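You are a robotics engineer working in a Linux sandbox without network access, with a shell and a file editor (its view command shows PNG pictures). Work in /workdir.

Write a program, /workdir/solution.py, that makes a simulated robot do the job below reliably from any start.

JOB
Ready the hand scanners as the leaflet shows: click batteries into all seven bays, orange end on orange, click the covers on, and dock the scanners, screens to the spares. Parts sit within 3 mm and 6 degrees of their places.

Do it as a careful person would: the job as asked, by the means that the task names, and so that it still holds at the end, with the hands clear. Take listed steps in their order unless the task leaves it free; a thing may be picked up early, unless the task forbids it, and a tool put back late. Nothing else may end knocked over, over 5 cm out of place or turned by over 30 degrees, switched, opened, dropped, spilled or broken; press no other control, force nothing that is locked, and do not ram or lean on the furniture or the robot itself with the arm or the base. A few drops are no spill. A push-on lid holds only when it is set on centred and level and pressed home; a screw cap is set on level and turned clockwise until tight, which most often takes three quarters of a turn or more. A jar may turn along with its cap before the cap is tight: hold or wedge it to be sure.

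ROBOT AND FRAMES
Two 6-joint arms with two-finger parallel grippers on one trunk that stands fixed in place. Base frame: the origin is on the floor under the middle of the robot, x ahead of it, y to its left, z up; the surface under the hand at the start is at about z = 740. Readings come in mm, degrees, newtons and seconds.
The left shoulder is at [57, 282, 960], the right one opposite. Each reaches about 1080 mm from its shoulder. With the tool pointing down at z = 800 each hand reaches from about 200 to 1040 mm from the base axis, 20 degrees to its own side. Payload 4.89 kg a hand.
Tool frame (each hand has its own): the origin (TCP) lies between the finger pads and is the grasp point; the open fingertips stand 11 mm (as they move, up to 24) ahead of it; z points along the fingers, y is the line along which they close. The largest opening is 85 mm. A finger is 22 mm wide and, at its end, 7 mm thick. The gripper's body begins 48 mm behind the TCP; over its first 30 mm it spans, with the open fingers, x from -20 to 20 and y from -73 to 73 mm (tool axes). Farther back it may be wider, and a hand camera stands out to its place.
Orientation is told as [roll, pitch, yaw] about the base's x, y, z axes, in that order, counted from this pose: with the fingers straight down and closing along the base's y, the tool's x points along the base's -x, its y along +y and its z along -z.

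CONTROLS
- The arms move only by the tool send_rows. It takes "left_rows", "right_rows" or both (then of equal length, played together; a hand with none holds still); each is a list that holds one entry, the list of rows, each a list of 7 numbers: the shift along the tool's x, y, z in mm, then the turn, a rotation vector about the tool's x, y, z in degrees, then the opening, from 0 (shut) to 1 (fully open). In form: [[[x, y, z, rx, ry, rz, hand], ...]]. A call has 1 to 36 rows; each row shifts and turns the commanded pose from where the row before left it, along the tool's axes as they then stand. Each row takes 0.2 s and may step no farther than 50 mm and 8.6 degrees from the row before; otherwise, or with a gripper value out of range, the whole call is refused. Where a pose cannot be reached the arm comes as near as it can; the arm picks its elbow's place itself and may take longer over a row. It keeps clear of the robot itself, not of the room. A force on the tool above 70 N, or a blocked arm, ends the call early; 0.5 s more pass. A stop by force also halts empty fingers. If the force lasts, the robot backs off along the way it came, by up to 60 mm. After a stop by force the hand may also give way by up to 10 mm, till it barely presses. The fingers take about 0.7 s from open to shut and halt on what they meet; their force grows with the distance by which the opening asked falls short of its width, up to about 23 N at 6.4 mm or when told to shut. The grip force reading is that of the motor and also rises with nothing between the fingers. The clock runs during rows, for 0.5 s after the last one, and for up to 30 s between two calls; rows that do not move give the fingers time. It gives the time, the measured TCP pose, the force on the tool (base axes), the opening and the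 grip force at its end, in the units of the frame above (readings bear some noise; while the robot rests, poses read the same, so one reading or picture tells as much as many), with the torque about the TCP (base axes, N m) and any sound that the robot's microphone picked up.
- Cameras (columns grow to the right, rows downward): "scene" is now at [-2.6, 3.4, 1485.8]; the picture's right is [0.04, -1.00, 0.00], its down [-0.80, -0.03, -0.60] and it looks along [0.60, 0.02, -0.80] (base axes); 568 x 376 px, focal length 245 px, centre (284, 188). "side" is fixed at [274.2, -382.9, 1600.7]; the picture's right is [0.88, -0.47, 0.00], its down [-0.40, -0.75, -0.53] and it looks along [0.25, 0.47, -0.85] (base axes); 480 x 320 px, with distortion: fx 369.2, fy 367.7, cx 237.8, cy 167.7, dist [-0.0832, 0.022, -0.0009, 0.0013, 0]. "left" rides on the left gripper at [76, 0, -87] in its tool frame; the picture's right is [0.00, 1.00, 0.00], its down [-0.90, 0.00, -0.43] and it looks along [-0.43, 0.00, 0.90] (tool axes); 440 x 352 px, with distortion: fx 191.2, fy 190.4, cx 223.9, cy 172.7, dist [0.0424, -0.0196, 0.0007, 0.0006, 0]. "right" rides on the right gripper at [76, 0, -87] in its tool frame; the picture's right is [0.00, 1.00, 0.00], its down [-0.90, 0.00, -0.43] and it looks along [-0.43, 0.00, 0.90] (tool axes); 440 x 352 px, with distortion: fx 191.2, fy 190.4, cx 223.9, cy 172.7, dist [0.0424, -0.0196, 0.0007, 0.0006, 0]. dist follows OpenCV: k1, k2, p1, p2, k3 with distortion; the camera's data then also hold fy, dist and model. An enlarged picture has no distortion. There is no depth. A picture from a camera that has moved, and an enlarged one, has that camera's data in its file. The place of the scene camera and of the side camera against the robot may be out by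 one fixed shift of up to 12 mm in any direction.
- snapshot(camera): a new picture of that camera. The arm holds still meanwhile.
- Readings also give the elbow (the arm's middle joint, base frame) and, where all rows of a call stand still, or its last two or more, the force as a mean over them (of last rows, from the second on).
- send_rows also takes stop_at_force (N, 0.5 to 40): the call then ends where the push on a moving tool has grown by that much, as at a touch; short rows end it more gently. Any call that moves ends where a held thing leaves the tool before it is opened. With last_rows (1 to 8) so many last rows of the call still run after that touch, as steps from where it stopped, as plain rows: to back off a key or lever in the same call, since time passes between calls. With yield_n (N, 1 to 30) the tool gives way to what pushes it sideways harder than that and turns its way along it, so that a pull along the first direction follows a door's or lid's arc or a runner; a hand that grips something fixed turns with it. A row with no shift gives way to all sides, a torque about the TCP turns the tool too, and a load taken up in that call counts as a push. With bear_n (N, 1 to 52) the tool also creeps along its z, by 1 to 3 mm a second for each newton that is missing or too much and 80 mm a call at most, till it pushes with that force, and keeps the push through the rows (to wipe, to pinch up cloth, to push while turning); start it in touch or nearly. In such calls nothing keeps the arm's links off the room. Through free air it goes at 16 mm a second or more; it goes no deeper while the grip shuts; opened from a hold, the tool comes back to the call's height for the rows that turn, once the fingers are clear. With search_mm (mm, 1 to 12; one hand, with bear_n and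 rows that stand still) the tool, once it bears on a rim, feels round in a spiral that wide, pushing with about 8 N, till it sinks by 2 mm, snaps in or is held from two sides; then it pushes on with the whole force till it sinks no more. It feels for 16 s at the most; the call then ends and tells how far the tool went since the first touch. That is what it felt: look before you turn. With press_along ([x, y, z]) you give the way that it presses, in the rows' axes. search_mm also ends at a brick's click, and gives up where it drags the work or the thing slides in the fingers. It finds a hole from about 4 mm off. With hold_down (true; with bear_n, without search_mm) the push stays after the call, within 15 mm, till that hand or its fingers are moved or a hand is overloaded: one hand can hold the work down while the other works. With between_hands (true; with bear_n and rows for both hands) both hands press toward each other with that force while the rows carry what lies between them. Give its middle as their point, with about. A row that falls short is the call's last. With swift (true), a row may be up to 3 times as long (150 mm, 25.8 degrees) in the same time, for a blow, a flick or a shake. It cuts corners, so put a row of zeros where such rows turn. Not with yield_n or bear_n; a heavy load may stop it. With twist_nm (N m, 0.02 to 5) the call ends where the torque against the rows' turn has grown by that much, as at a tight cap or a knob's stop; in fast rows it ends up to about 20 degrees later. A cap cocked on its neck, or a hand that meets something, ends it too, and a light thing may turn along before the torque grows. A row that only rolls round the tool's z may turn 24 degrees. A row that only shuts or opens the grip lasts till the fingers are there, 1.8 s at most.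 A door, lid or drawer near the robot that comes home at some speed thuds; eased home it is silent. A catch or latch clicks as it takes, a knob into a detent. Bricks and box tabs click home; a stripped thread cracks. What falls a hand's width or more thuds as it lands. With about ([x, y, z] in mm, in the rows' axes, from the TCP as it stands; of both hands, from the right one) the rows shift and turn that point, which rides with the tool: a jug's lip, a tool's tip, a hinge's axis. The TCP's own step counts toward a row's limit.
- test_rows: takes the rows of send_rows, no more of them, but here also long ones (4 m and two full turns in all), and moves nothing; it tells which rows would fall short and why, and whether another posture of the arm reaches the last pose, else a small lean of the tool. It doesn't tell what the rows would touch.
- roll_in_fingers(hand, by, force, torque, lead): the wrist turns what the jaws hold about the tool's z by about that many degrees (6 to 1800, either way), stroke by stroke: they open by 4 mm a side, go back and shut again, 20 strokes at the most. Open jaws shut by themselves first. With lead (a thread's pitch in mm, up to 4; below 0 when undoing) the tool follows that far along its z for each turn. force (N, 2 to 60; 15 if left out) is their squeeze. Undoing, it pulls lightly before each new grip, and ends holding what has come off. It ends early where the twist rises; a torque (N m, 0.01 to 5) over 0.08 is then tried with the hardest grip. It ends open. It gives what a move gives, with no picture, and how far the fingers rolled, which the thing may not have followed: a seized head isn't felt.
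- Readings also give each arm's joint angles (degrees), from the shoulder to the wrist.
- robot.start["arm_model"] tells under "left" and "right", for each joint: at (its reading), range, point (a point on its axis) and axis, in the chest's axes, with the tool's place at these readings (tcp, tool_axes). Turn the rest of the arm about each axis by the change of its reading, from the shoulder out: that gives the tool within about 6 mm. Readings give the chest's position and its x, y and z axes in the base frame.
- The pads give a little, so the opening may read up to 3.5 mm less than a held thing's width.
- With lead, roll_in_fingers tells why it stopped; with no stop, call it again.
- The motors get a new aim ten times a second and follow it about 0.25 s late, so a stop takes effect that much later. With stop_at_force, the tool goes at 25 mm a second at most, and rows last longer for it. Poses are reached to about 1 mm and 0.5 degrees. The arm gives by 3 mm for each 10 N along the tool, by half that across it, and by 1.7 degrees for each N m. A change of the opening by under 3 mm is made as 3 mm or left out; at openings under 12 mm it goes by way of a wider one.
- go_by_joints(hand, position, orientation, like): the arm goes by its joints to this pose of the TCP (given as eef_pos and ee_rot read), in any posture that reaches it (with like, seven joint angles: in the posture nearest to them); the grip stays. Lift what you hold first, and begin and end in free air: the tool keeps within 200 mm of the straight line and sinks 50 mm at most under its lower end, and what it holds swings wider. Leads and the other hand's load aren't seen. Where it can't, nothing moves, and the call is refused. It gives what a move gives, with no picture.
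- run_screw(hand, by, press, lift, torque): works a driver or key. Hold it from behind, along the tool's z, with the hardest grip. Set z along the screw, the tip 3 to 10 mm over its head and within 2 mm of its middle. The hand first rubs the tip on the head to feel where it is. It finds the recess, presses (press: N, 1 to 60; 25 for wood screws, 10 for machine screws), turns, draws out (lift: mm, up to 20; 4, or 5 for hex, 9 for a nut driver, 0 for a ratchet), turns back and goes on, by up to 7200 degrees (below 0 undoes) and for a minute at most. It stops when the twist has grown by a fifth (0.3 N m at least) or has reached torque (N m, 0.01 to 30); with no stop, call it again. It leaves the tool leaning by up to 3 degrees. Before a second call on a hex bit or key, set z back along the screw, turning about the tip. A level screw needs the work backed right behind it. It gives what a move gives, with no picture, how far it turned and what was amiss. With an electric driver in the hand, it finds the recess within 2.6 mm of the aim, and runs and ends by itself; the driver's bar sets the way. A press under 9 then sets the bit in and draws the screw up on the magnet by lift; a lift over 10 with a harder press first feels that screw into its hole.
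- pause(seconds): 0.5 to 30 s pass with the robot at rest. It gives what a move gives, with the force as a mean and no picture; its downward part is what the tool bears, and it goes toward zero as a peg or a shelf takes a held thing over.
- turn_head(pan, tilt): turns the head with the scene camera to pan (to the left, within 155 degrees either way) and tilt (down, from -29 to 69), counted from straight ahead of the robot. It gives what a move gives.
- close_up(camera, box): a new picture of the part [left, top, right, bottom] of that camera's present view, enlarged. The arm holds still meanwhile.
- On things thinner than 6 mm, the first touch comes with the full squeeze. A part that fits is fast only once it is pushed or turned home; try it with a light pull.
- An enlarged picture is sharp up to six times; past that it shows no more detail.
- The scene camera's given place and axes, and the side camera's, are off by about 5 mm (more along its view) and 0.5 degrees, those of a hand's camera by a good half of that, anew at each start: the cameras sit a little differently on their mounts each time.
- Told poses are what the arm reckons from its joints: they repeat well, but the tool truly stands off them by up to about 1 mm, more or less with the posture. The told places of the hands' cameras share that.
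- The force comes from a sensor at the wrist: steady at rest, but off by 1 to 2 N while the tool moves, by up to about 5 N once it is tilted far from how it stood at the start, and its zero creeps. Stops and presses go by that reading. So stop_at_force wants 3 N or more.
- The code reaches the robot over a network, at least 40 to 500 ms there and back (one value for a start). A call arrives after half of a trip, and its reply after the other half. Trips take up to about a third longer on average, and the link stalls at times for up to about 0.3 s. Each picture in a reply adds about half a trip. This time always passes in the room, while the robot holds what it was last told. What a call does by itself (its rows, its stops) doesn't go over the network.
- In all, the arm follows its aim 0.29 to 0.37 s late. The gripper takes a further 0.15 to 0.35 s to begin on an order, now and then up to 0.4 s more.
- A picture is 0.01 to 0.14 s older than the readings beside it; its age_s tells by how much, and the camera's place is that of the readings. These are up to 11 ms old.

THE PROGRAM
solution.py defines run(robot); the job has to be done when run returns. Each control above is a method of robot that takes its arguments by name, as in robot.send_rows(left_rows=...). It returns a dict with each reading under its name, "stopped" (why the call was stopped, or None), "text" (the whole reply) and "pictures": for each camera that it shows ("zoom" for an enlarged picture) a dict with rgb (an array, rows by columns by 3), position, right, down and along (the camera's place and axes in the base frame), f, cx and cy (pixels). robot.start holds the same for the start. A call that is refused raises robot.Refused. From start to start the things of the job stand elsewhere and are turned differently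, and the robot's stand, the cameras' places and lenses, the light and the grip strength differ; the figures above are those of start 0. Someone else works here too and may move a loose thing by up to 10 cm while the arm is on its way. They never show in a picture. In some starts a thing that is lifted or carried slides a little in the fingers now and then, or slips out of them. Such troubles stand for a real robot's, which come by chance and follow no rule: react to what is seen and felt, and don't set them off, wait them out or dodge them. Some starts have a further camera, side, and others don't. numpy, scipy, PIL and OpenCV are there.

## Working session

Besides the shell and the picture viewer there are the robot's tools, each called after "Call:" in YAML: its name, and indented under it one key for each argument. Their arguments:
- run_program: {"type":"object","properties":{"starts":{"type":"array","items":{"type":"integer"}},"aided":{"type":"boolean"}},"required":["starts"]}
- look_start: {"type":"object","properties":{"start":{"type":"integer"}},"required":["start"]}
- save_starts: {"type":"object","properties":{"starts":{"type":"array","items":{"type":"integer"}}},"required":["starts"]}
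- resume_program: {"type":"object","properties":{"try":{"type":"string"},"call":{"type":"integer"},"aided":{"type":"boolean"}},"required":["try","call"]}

Start 0 reads:
time_s: 0.0
left_eef_pos: [554.1, 275.1, 1015.4]
left_ee_rot: [0.0, 0.0, 0.0]
left_force: [0.0, 0.0, 0.0]
left_ft_torque: [0.0, 0.0, 0.0]
left_grip_width: 85.2
left_gripper_force: 0.0
left_joint angles: [1.2, 3.5, 0.0, 105.3, 108.8, 90.0, 1.2]
left_elbow: [85.9, 412.1, 1383.9]
right_eef_pos: [637.8, -226.9, 1024.9]
right_ee_rot: [0.0, 0.1, 0.0]
right_force: [0.0, 0.0, 0.0]
right_ft_torque: [0.0, 0.0, 0.0]
right_grip_width: 85.2
right_gripper_force: 0.2
right_joint angles: [5.8, 15.8, 0.0, 89.2, 105.0, 90.0, 5.8]
right_elbow: [174.9, -401.3, 1368.9]
chest position: [0.1, 0.1, 960.0]
chest axes: [[1.0, 0.0, 0.0], [0.0, 1.0, 0.0], [0.0, 0.0, 1.0]]
head pan, tilt: [2.3, 53.0]
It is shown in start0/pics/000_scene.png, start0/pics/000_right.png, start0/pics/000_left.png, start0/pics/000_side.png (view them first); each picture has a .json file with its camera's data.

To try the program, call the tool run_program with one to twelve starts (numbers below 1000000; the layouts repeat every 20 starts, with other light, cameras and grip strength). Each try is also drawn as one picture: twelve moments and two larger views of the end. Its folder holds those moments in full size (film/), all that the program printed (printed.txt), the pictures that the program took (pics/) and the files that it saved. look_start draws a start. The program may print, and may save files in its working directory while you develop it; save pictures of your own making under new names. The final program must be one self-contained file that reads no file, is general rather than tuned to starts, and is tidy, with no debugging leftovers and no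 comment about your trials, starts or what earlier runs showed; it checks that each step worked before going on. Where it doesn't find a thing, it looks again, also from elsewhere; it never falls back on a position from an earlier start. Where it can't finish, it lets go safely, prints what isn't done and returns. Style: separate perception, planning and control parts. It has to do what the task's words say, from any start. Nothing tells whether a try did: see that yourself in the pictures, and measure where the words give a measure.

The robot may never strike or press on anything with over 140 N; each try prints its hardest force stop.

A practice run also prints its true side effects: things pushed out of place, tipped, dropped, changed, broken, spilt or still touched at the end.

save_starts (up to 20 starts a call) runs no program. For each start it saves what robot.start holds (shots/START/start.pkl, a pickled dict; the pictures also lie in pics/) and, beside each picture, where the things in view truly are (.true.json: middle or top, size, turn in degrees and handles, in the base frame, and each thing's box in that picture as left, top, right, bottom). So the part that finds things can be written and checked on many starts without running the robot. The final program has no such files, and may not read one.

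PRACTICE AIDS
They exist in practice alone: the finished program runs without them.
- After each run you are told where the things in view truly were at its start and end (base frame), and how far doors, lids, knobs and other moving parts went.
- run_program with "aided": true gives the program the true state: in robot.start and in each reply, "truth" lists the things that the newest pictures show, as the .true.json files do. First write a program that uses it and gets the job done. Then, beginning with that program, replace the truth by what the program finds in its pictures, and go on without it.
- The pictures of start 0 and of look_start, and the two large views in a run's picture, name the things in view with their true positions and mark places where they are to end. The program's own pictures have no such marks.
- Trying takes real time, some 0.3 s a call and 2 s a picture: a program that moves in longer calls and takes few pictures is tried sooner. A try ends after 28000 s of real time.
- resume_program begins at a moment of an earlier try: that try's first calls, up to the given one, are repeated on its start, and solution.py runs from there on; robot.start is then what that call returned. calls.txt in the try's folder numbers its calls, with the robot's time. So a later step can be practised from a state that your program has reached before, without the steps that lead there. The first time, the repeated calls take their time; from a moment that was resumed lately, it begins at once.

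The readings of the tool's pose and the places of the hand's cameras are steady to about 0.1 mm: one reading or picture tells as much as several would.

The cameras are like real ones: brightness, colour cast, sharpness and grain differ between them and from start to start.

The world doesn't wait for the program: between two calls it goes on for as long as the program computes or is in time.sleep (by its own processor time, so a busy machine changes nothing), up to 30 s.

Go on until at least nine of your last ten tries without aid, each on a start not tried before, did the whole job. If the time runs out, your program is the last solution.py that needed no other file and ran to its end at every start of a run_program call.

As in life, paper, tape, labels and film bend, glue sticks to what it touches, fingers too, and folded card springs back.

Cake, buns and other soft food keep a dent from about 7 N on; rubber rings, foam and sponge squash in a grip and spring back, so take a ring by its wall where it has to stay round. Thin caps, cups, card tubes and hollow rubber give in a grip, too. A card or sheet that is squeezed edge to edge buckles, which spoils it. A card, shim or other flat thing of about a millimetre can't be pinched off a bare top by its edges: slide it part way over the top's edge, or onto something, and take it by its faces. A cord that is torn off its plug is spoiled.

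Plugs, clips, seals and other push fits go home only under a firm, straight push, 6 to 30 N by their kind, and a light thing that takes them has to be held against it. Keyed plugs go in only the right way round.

```bash
cd /workdir; ls -laR . | head -50; for f in start0/pics/*.json; do echo $f; cat $f; echo; done; nproc; free -g; python3 -c "import cv2, numpy, scipy; print(cv2.__version__, numpy.__version__, scipy.__version__)"
```

```text
.:
total 16
drwxr-xr-x  4 agent agent 4096 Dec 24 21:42 .
drwxr-xr-x 22 root  root  4096 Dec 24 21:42 ..
drwxr-xr-x  2 agent agent 4096 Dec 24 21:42 pics
drwxr-xr-x  3 agent agent 4096 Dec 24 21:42 start0

./pics:
total 8
drwxr-xr-x 2 agent agent 4096 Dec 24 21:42 .
drwxr-xr-x 4 agent agent 4096 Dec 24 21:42 ..

./start0:
total 12
drwxr-xr-x 3 agent agent 4096 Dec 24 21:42 .
drwxr-xr-x 4 agent agent 4096 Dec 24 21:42 ..
drwxr-xr-x 2 agent agent 4096 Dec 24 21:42 pics

./start0/pics:
total 1076
drwxr-xr-x 2 agent agent   4096 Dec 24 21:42 .
drwxr-xr-x 3 agent agent   4096 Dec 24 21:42 ..
-rw-r--r-- 1 agent agent    270 Jan  1  1970 000_left.json
-rw-r--r-- 1 agent agent 249426 Jan  1  1970 000_left.png
-rw-r--r-- 1 agent agent    273 Jan  1  1970 000_right.json
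-rw-r--r-- 1 agent agent 240115 Jan  1  1970 000_right.png
-rw-r--r-- 1 agent agent    192 Jan  1  1970 000_scene.json
-rw-r--r-- 1 agent agent 342050 Jan  1  1970 000_scene.png
-rw-r--r-- 1 agent agent    275 Jan  1  1970 000_side.json
-rw-r--r-- 1 agent agent 237801 Jan  1  1970 000_side.png
start0/pics/000_left.json
{"position": [478.0, 275.2, 1102.2], "right": [-0.0022, 1.0, -0.0004], "down": [0.903, 0.0022, 0.4296], "along": [0.4296, 0.0006, -0.903], "f": 191.2, "cx": 223.9, "cy": 172.7, "fy": 190.4, "dist": [0.0424, -0.0196, 0.0007, 0.0006, 0], "model": "radial", "age_s": 0.052}
start0/pics/000_right.json
{"position": [561.9, -225.6, 1112.1], "right": [-0.0019, 1.0, -0.0001], "down": [0.9031, 0.0019, 0.4294], "along": [0.4294, 0.0007, -0.9031], "f": 191.2, "cx": 223.9, "cy": 172.7, "fy": 190.4, "dist": [0.0424, -0.0196, 0.0007, 0.0006, 0], "model": "radial", "age_s": 0.024}
start0/pics/000_scene.json
{"position": [-2.6, 3.4, 1485.8], "right": [0.0405, -0.9992, 0.0], "down": [-0.7979, -0.0324, -0.6019], "along": [0.6014, 0.0244, -0.7986], "f": 244.6, "cx": 284.0, "cy": 188.0, "age_s": 0.04}
start0/pics/000_side.json
{"position": [274.2, -382.9, 1600.7], "right": [0.8828, -0.4698, 0.0], "down": [-0.3976, -0.7472, -0.5325], "along": [0.2502, 0.4701, -0.8464], "f": 369.2, "cx": 237.8, "cy": 167.7, "fy": 367.7, "dist": [-0.0832, 0.022, -0.0009, 0.0013, 0], "model": "radial", "age_s": 0.092}
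2
               total        used        free      shared  buff/cache   available
Mem:               3           0           3           0           0           3
Swap:              0           0           0
4.12.0 2.3.5 1.16.1
```

View /workdir/start0/pics/000_scene.png

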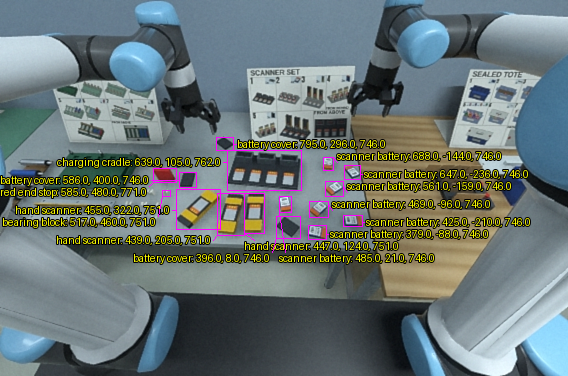

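View /workdir/start0/pics/000_right.png

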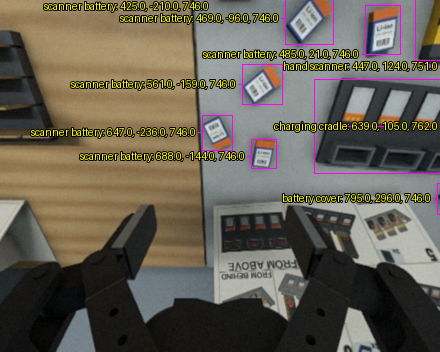

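View /workdir/start0/pics/000_left.png

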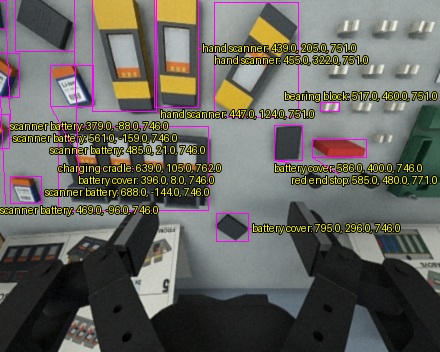

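View /workdir/start0/pics/000_side.png

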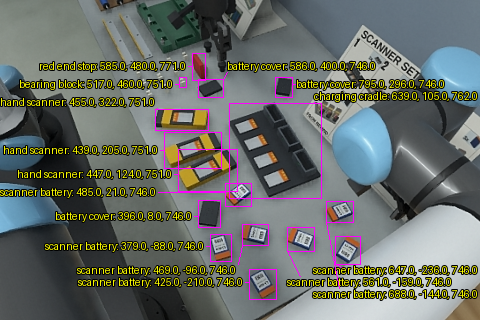

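Call:
save_starts:
  starts: [0,1,2,3,4,5,6,7,8,9,10,11,12,13,14,15,16,17,18,19]

```text
shots/0: start.pkl, pics/000_scene.true.json, pics/000_right.true.json, pics/000_left.true.json, pics/000_side.true.json
shots/1: start.pkl, pics/000_scene.true.json, pics/000_right.true.json, pics/000_left.true.json, pics/000_side.true.json
shots/2: start.pkl, pics/000_scene.true.json, pics/000_right.true.json, pics/000_left.true.json, pics/000_side.true.json
shots/3: start.pkl, pics/000_scene.true.json, pics/000_right.true.json, pics/000_left.true.json, pics/000_side.true.json
shots/4: start.pkl, pics/000_scene.true.json, pics/000_right.true.json, pics/000_left.true.json, pics/000_side.true.json
shots/5: start.pkl, pics/000_scene.true.json, pics/000_right.true.json, pics/000_left.true.json, pics/000_side.true.json
shots/6: start.pkl, pics/000_scene.true.json, pics/000_right.true.json, pics/000_left.true.json, pics/000_side.true.json
shots/7: start.pkl, pics/000_scene.true.json, pics/000_right.true.json, pics/000_left.true.json, pics/000_side.true.json
shots/8: start.pkl, pics/000_scene.true.json, pics/000_right.true.json, pics/000_left.true.json, pics/000_side.true.json
shots/9: start.pkl, pics/000_scene.true.json, pics/000_right.true.json, pics/000_left.true.json, pics/000_side.true.json
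shots/10: start.pkl, pics/000_scene.true.json, pics/000_right.true.json, pics/000_left.true.json, pics/000_side.true.json
shots/11: start.pkl, pics/000_scene.true.json, pics/000_right.true.json, pics/000_left.true.json, pics/000_side.true.json
shots/12: start.pkl, pics/000_scene.true.json, pics/000_right.true.json, pics/000_left.true.json, pics/000_side.true.json
shots/13: start.pkl, pics/000_scene.true.json, pics/000_right.true.json, pics/000_left.true.json, pics/000_side.true.json
shots/14: start.pkl, pics/000_scene.true.json, pics/000_right.true.json, pics/000_left.true.json, pics/000_side.true.json
shots/15: start.pkl, pics/000_scene.true.json, pics/000_right.true.json, pics/000_left.true.json, pics/000_side.true.json
shots/16: start.pkl, pics/000_scene.true.json, pics/000_right.true.json, pics/000_left.true.json, pics/000_side.true.json
shots/17: start.pkl, pics/000_scene.true.json, pics/000_right.true.json, pics/000_left.true.json, pics/000_side.true.json
shots/18: start.pkl, pics/000_scene.true.json, pics/000_right.true.json, pics/000_left.true.json, pics/000_side.true.json
shots/19: start.pkl, pics/000_scene.true.json, pics/000_right.true.json, pics/000_left.true.json, pics/000_side.true.json
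```

```bash
cd /workdir; ls -R shots | head -40; cat shots/0/pics/*scene*.true.json; python3 -c "
import pickle
s=pickle.load(open('shots/0/start.pkl','rb'))
for k,v in s.items():
    if k!='pictures': print(k,v)
for k,v in s['pictures'].items(): print(k,{a:(b if a!='rgb' else b.shape) for a,b in v.items()})
"
```

```text
shots:
0
1
10
11
12
13
14
15
16
17
18
19
2
3
4
5
6
7
8
9

shots/0:
pics
start.pkl

shots/0/pics:
000_left.json
000_left.png
000_left.true.json
000_right.json
000_right.png
000_right.true.json
000_scene.json
000_scene.png
000_scene.true.json
000_side.json
000_side.png
000_side.true.json

{"time_s": 0.0, "things": [{"name": "charging cradle", "centre": [639.0, 105.0, 762.0], "size": [270.0, 155.0, 44.0], "yaw": -94.0, "tilt": 0, "foot_top_z": [740.0, 784.0], "box": [227, 150, 301, 190]}, {"name": "hand scanner", "centre": [455.0, 322.0, 751.0], "size": [56.0, 150.0, 22.0], "yaw": 59.0, "tilt": 0, "foot_top_z": [740.0, 762.0], "box": [176, 189, 220, 229]}, {"name": "hand scanner", "centre": [439.0, 205.0, 751.0], "size": [56.0, 150.0, 22.0], "yaw": -94.0, "tilt": 0, "foot_top_z": [740.0, 762.0], "box": [217, 193, 244, 235]}, {"name": "hand scanner", "centre": [447.0, 124.0, 751.0], "size": [56.0, 150.0, 22.0], "yaw": -88.0, "tilt": 0, "foot_top_z": [740.0, 762.0], "box": [244, 193, 264, 233]}, {"name": "scanner battery", "centre": [647.0, -236.0, 746.0], "size": [36.0, 56.0, 13.0], "yaw": -64.0, "tilt": 0, "foot_top_z": [740.0, 753.0], "box": [344, 165, 360, 179]}, {"name": "scanner battery", "centre": [379.0, -88.0, 746.0], "size": [36.0, 56.0, 13.0], "yaw": 169.0, "tilt": 0, "foot_top_z": [740.0, 753.0], "box": [308, 225, 326, 239]}, {"name": "scanner battery", "centre": [561.0, -159.0, 746.0], "size": [36.0, 56.0, 13.0], "yaw": 38.0, "tilt": 0, "foot_top_z":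 [740.0, 753.0], "box": [325, 181, 343, 196]}, {"name": "scanner battery", "centre": [688.0, -144.0, 746.0], "size": [36.0, 56.0, 13.0], "yaw": 84.0, "tilt": 0, "foot_top_z": [740.0, 753.0], "box": [323, 157, 333, 170]}, {"name": "scanner battery", "centre": [485.0, 21.0, 746.0], "size": [36.0, 56.0, 13.0], "yaw": 102.0, "tilt": 0, "foot_top_z": [740.0, 753.0], "box": [279, 196, 291, 212]}, {"name": "scanner battery", "centre": [469.0, -96.0, 746.0], "size": [36.0, 56.0, 13.0], "yaw": 47.0, "tilt": 0, "foot_top_z": [740.0, 753.0], "box": [309, 201, 328, 217]}, {"name": "scanner battery", "centre": [425.0, -210.0, 746.0], "size": [36.0, 56.0, 13.0], "yaw": -178.0, "tilt": 0, "foot_top_z": [740.0, 753.0], "box": [343, 215, 362, 226]}, {"name": "battery cover", "centre": [586.0, 400.0, 746.0], "size": [44.0, 64.0, 12.0], "yaw": -87.0, "tilt": 0, "foot_top_z": [740.0, 752.0], "box": [179, 172, 196, 187]}, {"name": "battery cover", "centre": [795.0, 296.0, 746.0], "size": [44.0, 64.0, 12.0], "yaw": -41.0, "tilt": 0, "foot_top_z": [740.0, 752.0], "box": [216, 137, 233, 150]}, {"name": "battery cover", "centre": [396.0, 8.0, 746.0], "size": [44.0, 64.0, 12.0], "yaw": 144.0, "tilt": 0, "foot_top_z": [740.0, 752.0], "box": [276, 216, 300, 238]}, {"name": "red end stop", "centre": [585.0, 480.0, 771.0], "size": [14.0, 60.0, 63.0], "yaw": 0.0, "tilt": 0, "foot_top_z": [740.0, 803.0], "box": [153, 168, 176, 182]}, {"name": "bearing block", "centre": [517.0, 460.0, 751.0], "size": [20.0, 12.0, 22.0], "yaw": -90.0, "tilt": 0, "foot_top_z": [740.0, 762.0], "box": [162, 190, 170, 196]}]}stopped None
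text time_s: 0.0
left_eef_pos: [554.1, 275.1, 1015.4]
left_ee_rot: [0.0, 0.0, 0.0]
left_force: [0.0, 0.0, 0.0]
left_ft_torque: [0.0, 0.0, 0.0]
left_grip_width: 85.2
left_gripper_force: 0.0
left_joint angles: [1.2, 3.5, 0.0, 105.3, 108.8, 90.0, 1.2]
left_elbow: [85.9, 412.1, 1383.9]
right_eef_pos: [637.8, -226.9, 1024.9]
right_ee_rot: [0.0, 0.1, 0.0]
right_force: [0.0, 0.0, 0.0]
right_ft_torque: [0.0, 0.0, 0.0]
right_grip_width: 85.2
right_gripper_force: 0.2
right_joint angles: [5.8, 15.8, 0.0, 89.2, 105.0, 90.0, 5.8]
right_elbow: [174.9, -401.3, 1368.9]
chest position: [0.1, 0.1, 960.0]
chest axes: [[1.0, 0.0, 0.0], [0.0, 1.0, 0.0], [0.0, 0.0, 1.0]]
head pan, tilt: [2.3, 53.0]
time_s 0.0
left_eef_pos [554.1, 275.1, 1015.4]
left_ee_rot [0.0, 0.0, 0.0]
left_force [0.0, 0.0, 0.0]
left_ft_torque [0.0, 0.0, 0.0]
left_grip_width 85.2
left_gripper_force 0.0
left_joint angles [1.2, 3.5, 0.0, 105.3, 108.8, 90.0, 1.2]
left_elbow [85.9, 412.1, 1383.9]
right_eef_pos [637.8, -226.9, 1024.9]
right_ee_rot [0.0, 0.1, 0.0]
right_force [0.0, 0.0, 0.0]
right_ft_torque [0.0, 0.0, 0.0]
right_grip_width 85.2
right_gripper_force 0.2
right_joint angles [5.8, 15.8, 0.0, 89.2, 105.0, 90.0, 5.8]
right_elbow [174.9, -401.3, 1368.9]
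chest position [0.1, 0.1, 960.0]
chest axes [[1.0, 0.0, 0.0], [0.0, 1.0, 0.0], [0.0, 0.0, 1.0]]
head pan, tilt [2.3, 53.0]
arm_model {'left': {'at': [1.22, 3.51, 0.0, 105.31, 108.79, 89.97, 1.23], 'range': [[-170.0, 170.0], [-95.0, 112.0], [0.0, 0.0], [2.0, 164.0], [-66.0, 273.0], [-170.0, 170.0], [-175.0, 175.0]], 'point': [[60.0, 420.0, 0.0], [57.1, 282.0, 0.0], [57.1, 282.0, 0.0], [85.9, 412.4, 424.2], [456.8, 404.5, 297.7], [454.1, 277.6, 297.7], [554.1, 275.4, 197.7]], 'axis': [[0.0, 0.0, -1.0], [0.0213, 0.9998, 0.0], [0.0, 0.0, 0.0], [0.0213, 0.9998, 0.0], [-0.0213, -0.9998, 0.0], [0.9998, -0.0213, -0.0006], [0.0006, 0.0005, 1.0]], 'slides': [False, False, False, False, False, False, False], 'tcp': [554.0, 275.3, 55.6], 'tool_axes': [[-1.0, -0.0001, 0.0006], [-0.0001, 1.0, -0.0005], [-0.0006, -0.0005, -1.0]]}, 'right': {'at': [5.8, 15.84, 0.0, 89.2, 104.98, 90.01, 5.81], 'range': [[-170.0, 170.0], [-95.0, 112.0], [0.0, 0.0], [2.0, 164.0], [-66.0, 273.0], [-170.0, 170.0], [-175.0, 175.0]], 'point': [[60.0, -420.0, 0.0], [46.1, -282.7, 0.0], [46.1, -282.7, 0.0], [174.7, -401.3, 408.9], [551.4, -363.1, 307.1], [538.5, -236.7, 307.1], [637.9, -226.7, 207.0]], 'axis': [[0.0, 0.0, 1.0], [-0.101, 0.9949, 0.0], [0.0, 0.0, 0.0], [-0.101, 0.9949, 0.0], [0.101, -0.9949, 0.0], [-0.9949, -0.101, 0.001], [-0.001, -0.0003, -1.0]], 'slides': [False, False, False, False, False, False, False], 'tcp': [637.8, -226.7, 65.0], 'tool_axes': [[-1.0, 0.0003, 0.001], [0.0003, 1.0, -0.0003], [-0.001, -0.0003, -1.0]]}}
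scene {'position': array([  -2.6,    3.4, 1485.8]), 'right': array([ 0.0405, -0.9992,  0.    ]), 'down': array([-0.7979, -0.0324, -0.6019]), 'along': array([ 0.6014,  0.0244, -0.7986]), 'f': 244.6, 'cx': 284.0, 'cy': 188.0, 'age_s': 0.04, 'rgb': (376, 568, 3)}
right {'position': array([ 561.9, -225.6, 1112.1]), 'right': array([-1.9e-03,  1.0e+00, -1.0e-04]), 'down': array([0.9031, 0.0019, 0.4294]), 'along': array([ 4.294e-01,  7.000e-04, -9.031e-01]), 'f': 191.2, 'cx': 223.9, 'cy': 172.7, 'fy': 190.4, 'dist': array([ 0.0424, -0.0196,  0.0007,  0.0006,  0.    ]), 'model': 'radial', 'age_s': 0.024, 'rgb': (352, 440, 3)}
left {'position': array([ 478. ,  275.2, 1102.2]), 'right': array([-2.2e-03,  1.0e+00, -4.0e-04]), 'down': array([0.903 , 0.0022, 0.4296]), 'along': array([ 4.296e-01,  6.000e-04, -9.030e-01]), 'f': 191.2, 'cx': 223.9, 'cy': 172.7, 'fy': 190.4, 'dist': array([ 0.0424, -0.0196,  0.0007,  0.0006,  0.    ]), 'model': 'radial', 'age_s': 0.052, 'rgb': (352, 440, 3)}
side {'position': array([ 274.2, -382.9, 1600.7]), 'right': array([ 0.8828, -0.4698,  0.    ]), 'down': array([-0.3976, -0.7472, -0.5325]), 'along': array([ 0.2502,  0.4701, -0.8464]), 'f': 369.2, 'cx': 237.8, 'cy': 167.7, 'fy': 367.7, 'dist': array([-0.0832,  0.022 , -0.0009,  0.0013,  0.    ]), 'model': 'radial', 'age_s': 0.092, 'rgb': (320, 480, 3)}
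```

```bash
cd /workdir; mkdir -p tmp; python3 -c "
import pickle, numpy as np, cv2, json
for g in range(4):
    ims=[]
    for i in range(g*6,min(20,g*6+6)):
        s=pickle.load(open(f'shots/{i}/start.pkl','rb'))
        im=s['pictures']['scene']['rgb'][...,::-1].copy()
        im=cv2.resize(im[40:290,90:480],None,fx=2,fy=2,interpolation=cv2.INTER_CUBIC)
        cv2.putText(im,str(i),(10,30),0,1,(0,0,255),2)
        ims.append(im)
    while len(ims)<6: ims.append(ims[0]*0)
    cv2.imwrite(f'tmp/ov{g}.png',np.vstack([np.hstack(ims[k:k+2]) for k in (0,2,4)]))
for i in range(20):
    s=pickle.load(open(f'shots/{i}/start.pkl','rb'))
    print(i,list(s['pictures']),s['left_eef_pos'],s['left_ee_rot'],s['right_eef_pos'],s['right_ee_rot'],s['chest position'],s['head pan, tilt'], s['pictures']['left']['f'], s['pictures']['scene']['f'],s['pictures']['left']['rgb'].shape)
    t=json.load(open(f'shots/{i}/pics/000_scene.true.json'))
    for o in t['things']: print('    ',o['name'],o['centre'],o['size'],o['yaw'],o['tilt'])
" > tmp/all.txt; grep -v '^   ' tmp/all.txt; grep cradle tmp/all.txt; grep -v -E 'cradle|scanner|cover|^[0-9]' tmp/all.txt
```

```text
0 ['scene', 'right', 'left', 'side'] [554.1, 275.1, 1015.4] [0.0, 0.0, 0.0] [637.8, -226.9, 1024.9] [0.0, 0.1, 0.0] [0.1, 0.1, 960.0] [2.3, 53.0] 191.2 244.6 (352, 440, 3)
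1 ['scene', 'right', 'left', 'side'] [516.1, 219.7, 1076.4] [0.0, 0.0, 0.0] [519.1, -211.3, 1052.3] [0.0, 0.0, 0.0] [-0.2, 0.2, 960.0] [5.7, 51.4] 191.2 293.0 (352, 440, 3)
2 ['scene', 'right', 'left', 'side'] [663.4, 310.9, 1043.1] [0.0, 0.0, 0.0] [625.7, -214.7, 1009.2] [0.0, -0.1, 0.0] [0.0, 0.0, 960.0] [6.2, 51.2] 191.2 251.1 (352, 440, 3)
3 ['scene', 'right', 'left', 'side'] [503.5, 246.6, 1071.2] [0.0, 0.0, 0.0] [616.4, -239.4, 1092.0] [0.0, 0.0, 0.0] [-0.0, 0.0, 960.0] [11.6, 53.3] 191.2 219.8 (352, 440, 3)
4 ['scene', 'right', 'left', 'side'] [523.2, 201.8, 1062.4] [0.0, -0.1, 0.0] [563.3, -253.3, 984.8] [0.0, 0.0, 0.1] [0.1, -0.2, 959.9] [0.2, 51.0] 191.2 269.5 (352, 440, 3)
5 ['scene', 'right', 'left', 'side'] [536.6, 162.5, 994.6] [0.0, 0.0, 0.0] [531.4, -273.6, 1060.0] [0.0, 0.1, -0.1] [0.2, -0.0, 959.9] [7.1, 52.7] 191.2 230.7 (352, 440, 3)
6 ['scene', 'right', 'left', 'side'] [499.8, 253.0, 1079.2] [0.0, -0.1, 0.0] [701.1, -354.3, 1012.7] [-0.1, -0.1, 0.1] [0.0, 0.0, 960.0] [10.6, 51.9] 191.2 228.2 (352, 440, 3)
7 ['scene', 'right', 'left', 'side'] [600.9, 258.0, 1048.5] [0.0, 0.0, 0.1] [554.8, -301.8, 1013.3] [0.0, 0.1, 0.1] [-0.0, -0.2, 960.0] [5.9, 52.1] 191.2 228.6 (352, 440, 3)
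8 ['scene', 'right', 'left', 'side'] [641.7, 376.8, 1045.3] [0.0, 0.0, 0.0] [577.3, -189.1, 1013.5] [0.0, 0.1, 0.0] [0.1, -0.0, 959.9] [3.1, 54.1] 191.2 233.9 (352, 440, 3)
9 ['scene', 'right', 'left', 'side'] [654.3, 234.4, 1030.7] [0.0, 0.0, 0.0] [608.4, -376.7, 1083.3] [-0.1, 0.0, 0.1] [-0.0, 0.1, 959.9] [2.8, 51.3] 191.2 237.0 (352, 440, 3)
10 ['scene', 'right', 'left', 'side'] [578.6, 184.9, 989.6] [0.0, 0.0, 0.0] [671.2, -313.1, 1042.1] [0.0, 0.0, 0.1] [0.0, -0.1, 959.9] [3.0, 53.7] 191.2 257.4 (352, 440, 3)
11 ['scene', 'right', 'left', 'side'] [593.1, 239.4, 1085.1] [0.0, 0.0, 0.0] [594.5, -249.6, 1082.5] [0.0, 0.0, 0.0] [0.1, -0.1, 960.1] [2.5, 50.5] 191.2 287.0 (352, 440, 3)
12 ['scene', 'right', 'left', 'side'] [690.9, 379.3, 1054.1] [0.0, 0.0, 0.1] [708.5, -375.4, 1037.6] [-0.1, -0.1, 0.1] [-0.0, -0.2, 960.0] [11.9, 51.5] 191.2 222.5 (352, 440, 3)
13 ['scene', 'right', 'left', 'side'] [701.0, 254.1, 1000.6] [0.0, 0.0, 0.0] [709.0, -258.2, 989.8] [0.0, 0.0, 0.0] [0.1, -0.0, 960.2] [5.1, 51.4] 191.2 277.2 (352, 440, 3)
14 ['scene', 'right', 'left', 'side'] [602.6, 179.3, 1032.5] [0.0, 0.0, 0.0] [703.1, -399.2, 1051.3] [0.0, 0.0, 0.0] [-0.1, 0.0, 960.1] [1.1, 50.9] 191.2 284.8 (352, 440, 3)
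15 ['scene', 'right', 'left', 'side'] [587.2, 138.9, 993.0] [-0.1, 0.0, 0.0] [568.9, -235.4, 995.9] [0.0, -0.1, 0.0] [-0.2, 0.2, 959.9] [-2.8, 47.9] 191.2 285.5 (352, 440, 3)
16 ['scene', 'right', 'left', 'side'] [544.4, 131.6, 1034.3] [-0.1, 0.0, 0.0] [619.8, -361.8, 1034.3] [-0.2, 0.0, 0.1] [-0.0, 0.0, 960.1] [-11.2, 52.5] 191.2 284.4 (352, 440, 3)
17 ['scene', 'right', 'left', 'side'] [552.3, 94.1, 1023.7] [0.0, 0.0, 0.0] [532.9, -385.4, 1059.3] [-0.1, -0.1, 0.1] [0.0, -0.0, 959.9] [-6.2, 53.4] 191.2 269.5 (352, 440, 3)
18 ['scene', 'right', 'left', 'side'] [689.1, 322.1, 983.5] [0.0, -0.1, 0.0] [674.3, -322.4, 1084.4] [0.1, -0.2, 0.1] [0.0, 0.1, 960.1] [6.0, 53.2] 191.2 279.4 (352, 440, 3)
19 ['scene', 'right', 'left', 'side'] [624.6, 247.2, 1039.2] [0.1, 0.2, 0.1] [658.1, -365.2, 1036.0] [-0.1, -0.1, 0.1] [0.2, 0.0, 960.0] [-1.2, 54.0] 191.2 226.0 (352, 440, 3)
     charging cradle [639.0, 105.0, 762.0] [270.0, 155.0, 44.0] -94.0 0
     charging cradle [712.0, -33.0, 762.0] [270.0, 155.0, 44.0] -79.0 0
     charging cradle [695.0, -1.0, 762.0] [270.0, 155.0, 44.0] -84.0 0
     charging cradle [714.0, 49.0, 762.0] [270.0, 155.0, 44.0] -83.0 0
     charging cradle [726.0, -26.0, 762.0] [270.0, 155.0, 44.0] -85.0 0
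     charging cradle [707.0, -59.0, 762.0] [270.0, 155.0, 44.0] -80.0 0
     charging cradle [678.0, 42.0, 762.0] [270.0, 155.0, 44.0] -87.0 0
     charging cradle [741.0, 11.0, 762.0] [270.0, 155.0, 44.0] -85.0 0
     charging cradle [642.0, 77.0, 762.0] [270.0, 155.0, 44.0] -96.0 0
     charging cradle [687.0, -57.0, 762.0] [270.0, 155.0, 44.0] -89.0 0
     charging cradle [639.0, -33.0, 762.0] [270.0, 155.0, 44.0] -90.0 0
     charging cradle [676.0, -28.0, 762.0] [270.0, 155.0, 44.0] -89.0 0
     charging cradle [677.0, 50.0, 762.0] [270.0, 155.0, 44.0] -90.0 0
     charging cradle [707.0, 60.0, 762.0] [270.0, 155.0, 44.0] -98.0 0
     charging cradle [696.0, -2.0, 762.0] [270.0, 155.0, 44.0] -98.0 0
     charging cradle [794.0, -52.0, 762.0] [270.0, 155.0, 44.0] -92.0 0
     charging cradle [709.0, -108.0, 762.0] [270.0, 155.0, 44.0] -92.0 0
     charging cradle [660.0, -75.0, 762.0] [270.0, 155.0, 44.0] -89.0 0
     charging cradle [659.0, 50.0, 762.0] [270.0, 155.0, 44.0] -87.0 0
     charging cradle [652.0, -81.0, 762.0] [270.0, 155.0, 44.0] -92.0 0
     red end stop [585.0, 480.0, 771.0] [14.0, 60.0, 63.0] 0.0 0
     bearing block [517.0, 460.0, 751.0] [20.0, 12.0, 22.0] -90.0 0
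     bearing block [511.0, 460.0, 751.0] [20.0, 12.0, 22.0] -92.0 0
     bearing block [567.0, 460.0, 751.0] [20.0, 12.0, 22.0] -90.0 0
     red end stop [635.0, 480.0, 771.0] [14.0, 60.0, 63.0] 0.0 0
     track thumb nut [709.0, 460.0, 756.0] [27.0, 27.0, 32.0] -90.0 0
     bearing block [511.0, 460.0, 751.0] [20.0, 12.0, 22.0] -92.0 0
     bearing block [455.0, 460.0, 751.0] [20.0, 12.0, 22.0] -87.0 0
     bearing block [511.0, 410.0, 751.0] [20.0, 12.0, 22.0] -92.0 0
     bearing block [567.0, 410.0, 751.0] [20.0, 12.0, 22.0] -90.0 0
     bearing block [511.0, 360.0, 751.0] [20.0, 12.0, 22.0] -92.0 0
     bearing block [567.0, 360.0, 751.0] [20.0, 12.0, 22.0] -90.0 0
     long divider [691.0, -605.0, 775.0] [194.0, 3.0, 60.0] -90.0 0
     short divider [647.0, -605.0, 775.0] [94.0, 3.0, 60.0] -90.0 0
     bearing block [617.0, 410.0, 751.0] [20.0, 12.0, 22.0] -90.0 0
     red end stop [685.0, 430.0, 771.0] [14.0, 60.0, 63.0] 0.0 0
     track thumb nut [659.0, 510.0, 756.0] [27.0, 27.0, 32.0] -90.0 0
     red end stop [585.0, 530.0, 771.0] [14.0, 60.0, 63.0] 0.0 0
     red end stop [635.0, 380.0, 771.0] [14.0, 60.0, 63.0] 0.0 0
     track thumb nut [709.0, 360.0, 756.0] [27.0, 27.0, 32.0] -90.0 0
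     red end stop [585.0, 430.0, 771.0] [14.0, 60.0, 63.0] 0.0 0
     track thumb nut [659.0, 410.0, 756.0] [27.0, 27.0, 32.0] -90.0 0
     red end stop [635.0, 380.0, 771.0] [14.0, 60.0, 63.0] 0.0 0
     bearing block [567.0, 360.0, 751.0] [20.0, 12.0, 22.0] -90.0 0
     red end stop [635.0, 480.0, 771.0] [14.0, 60.0, 63.0] 0.0 0
     track thumb nut [709.0, 460.0, 756.0] [27.0, 27.0, 32.0] -90.0 0
     track thumb nut [709.0, 460.0, 756.0] [27.0, 27.0, 32.0] -90.0 0
     red end stop [635.0, 430.0, 771.0] [14.0, 60.0, 63.0] 0.0 0
     bearing block [567.0, 410.0, 751.0] [20.0, 12.0, 22.0] -90.0 0
     bearing block [611.0, 360.0, 751.0] [20.0, 12.0, 22.0] -92.0 0
     bearing block [555.0, 360.0, 751.0] [20.0, 12.0, 22.0] -87.0 0
     bearing block [567.0, 310.0, 751.0] [20.0, 12.0, 22.0] -90.0 0
     bearing block [511.0, 310.0, 751.0] [20.0, 12.0, 22.0] -92.0 0
     red end stop [585.0, 330.0, 771.0] [14.0, 60.0, 63.0] 0.0 0
     bearing block [517.0, 310.0, 751.0] [20.0, 12.0, 22.0] -90.0 0
     track thumb nut [659.0, 460.0, 756.0] [27.0, 27.0, 32.0] -90.0 0
     red end stop [585.0, 480.0, 771.0] [14.0, 60.0, 63.0] 0.0 0
     red end stop [585.0, 380.0, 771.0] [14.0, 60.0, 63.0] 0.0 0
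     track thumb nut [659.0, 360.0, 756.0] [27.0, 27.0, 32.0] -90.0 0
```

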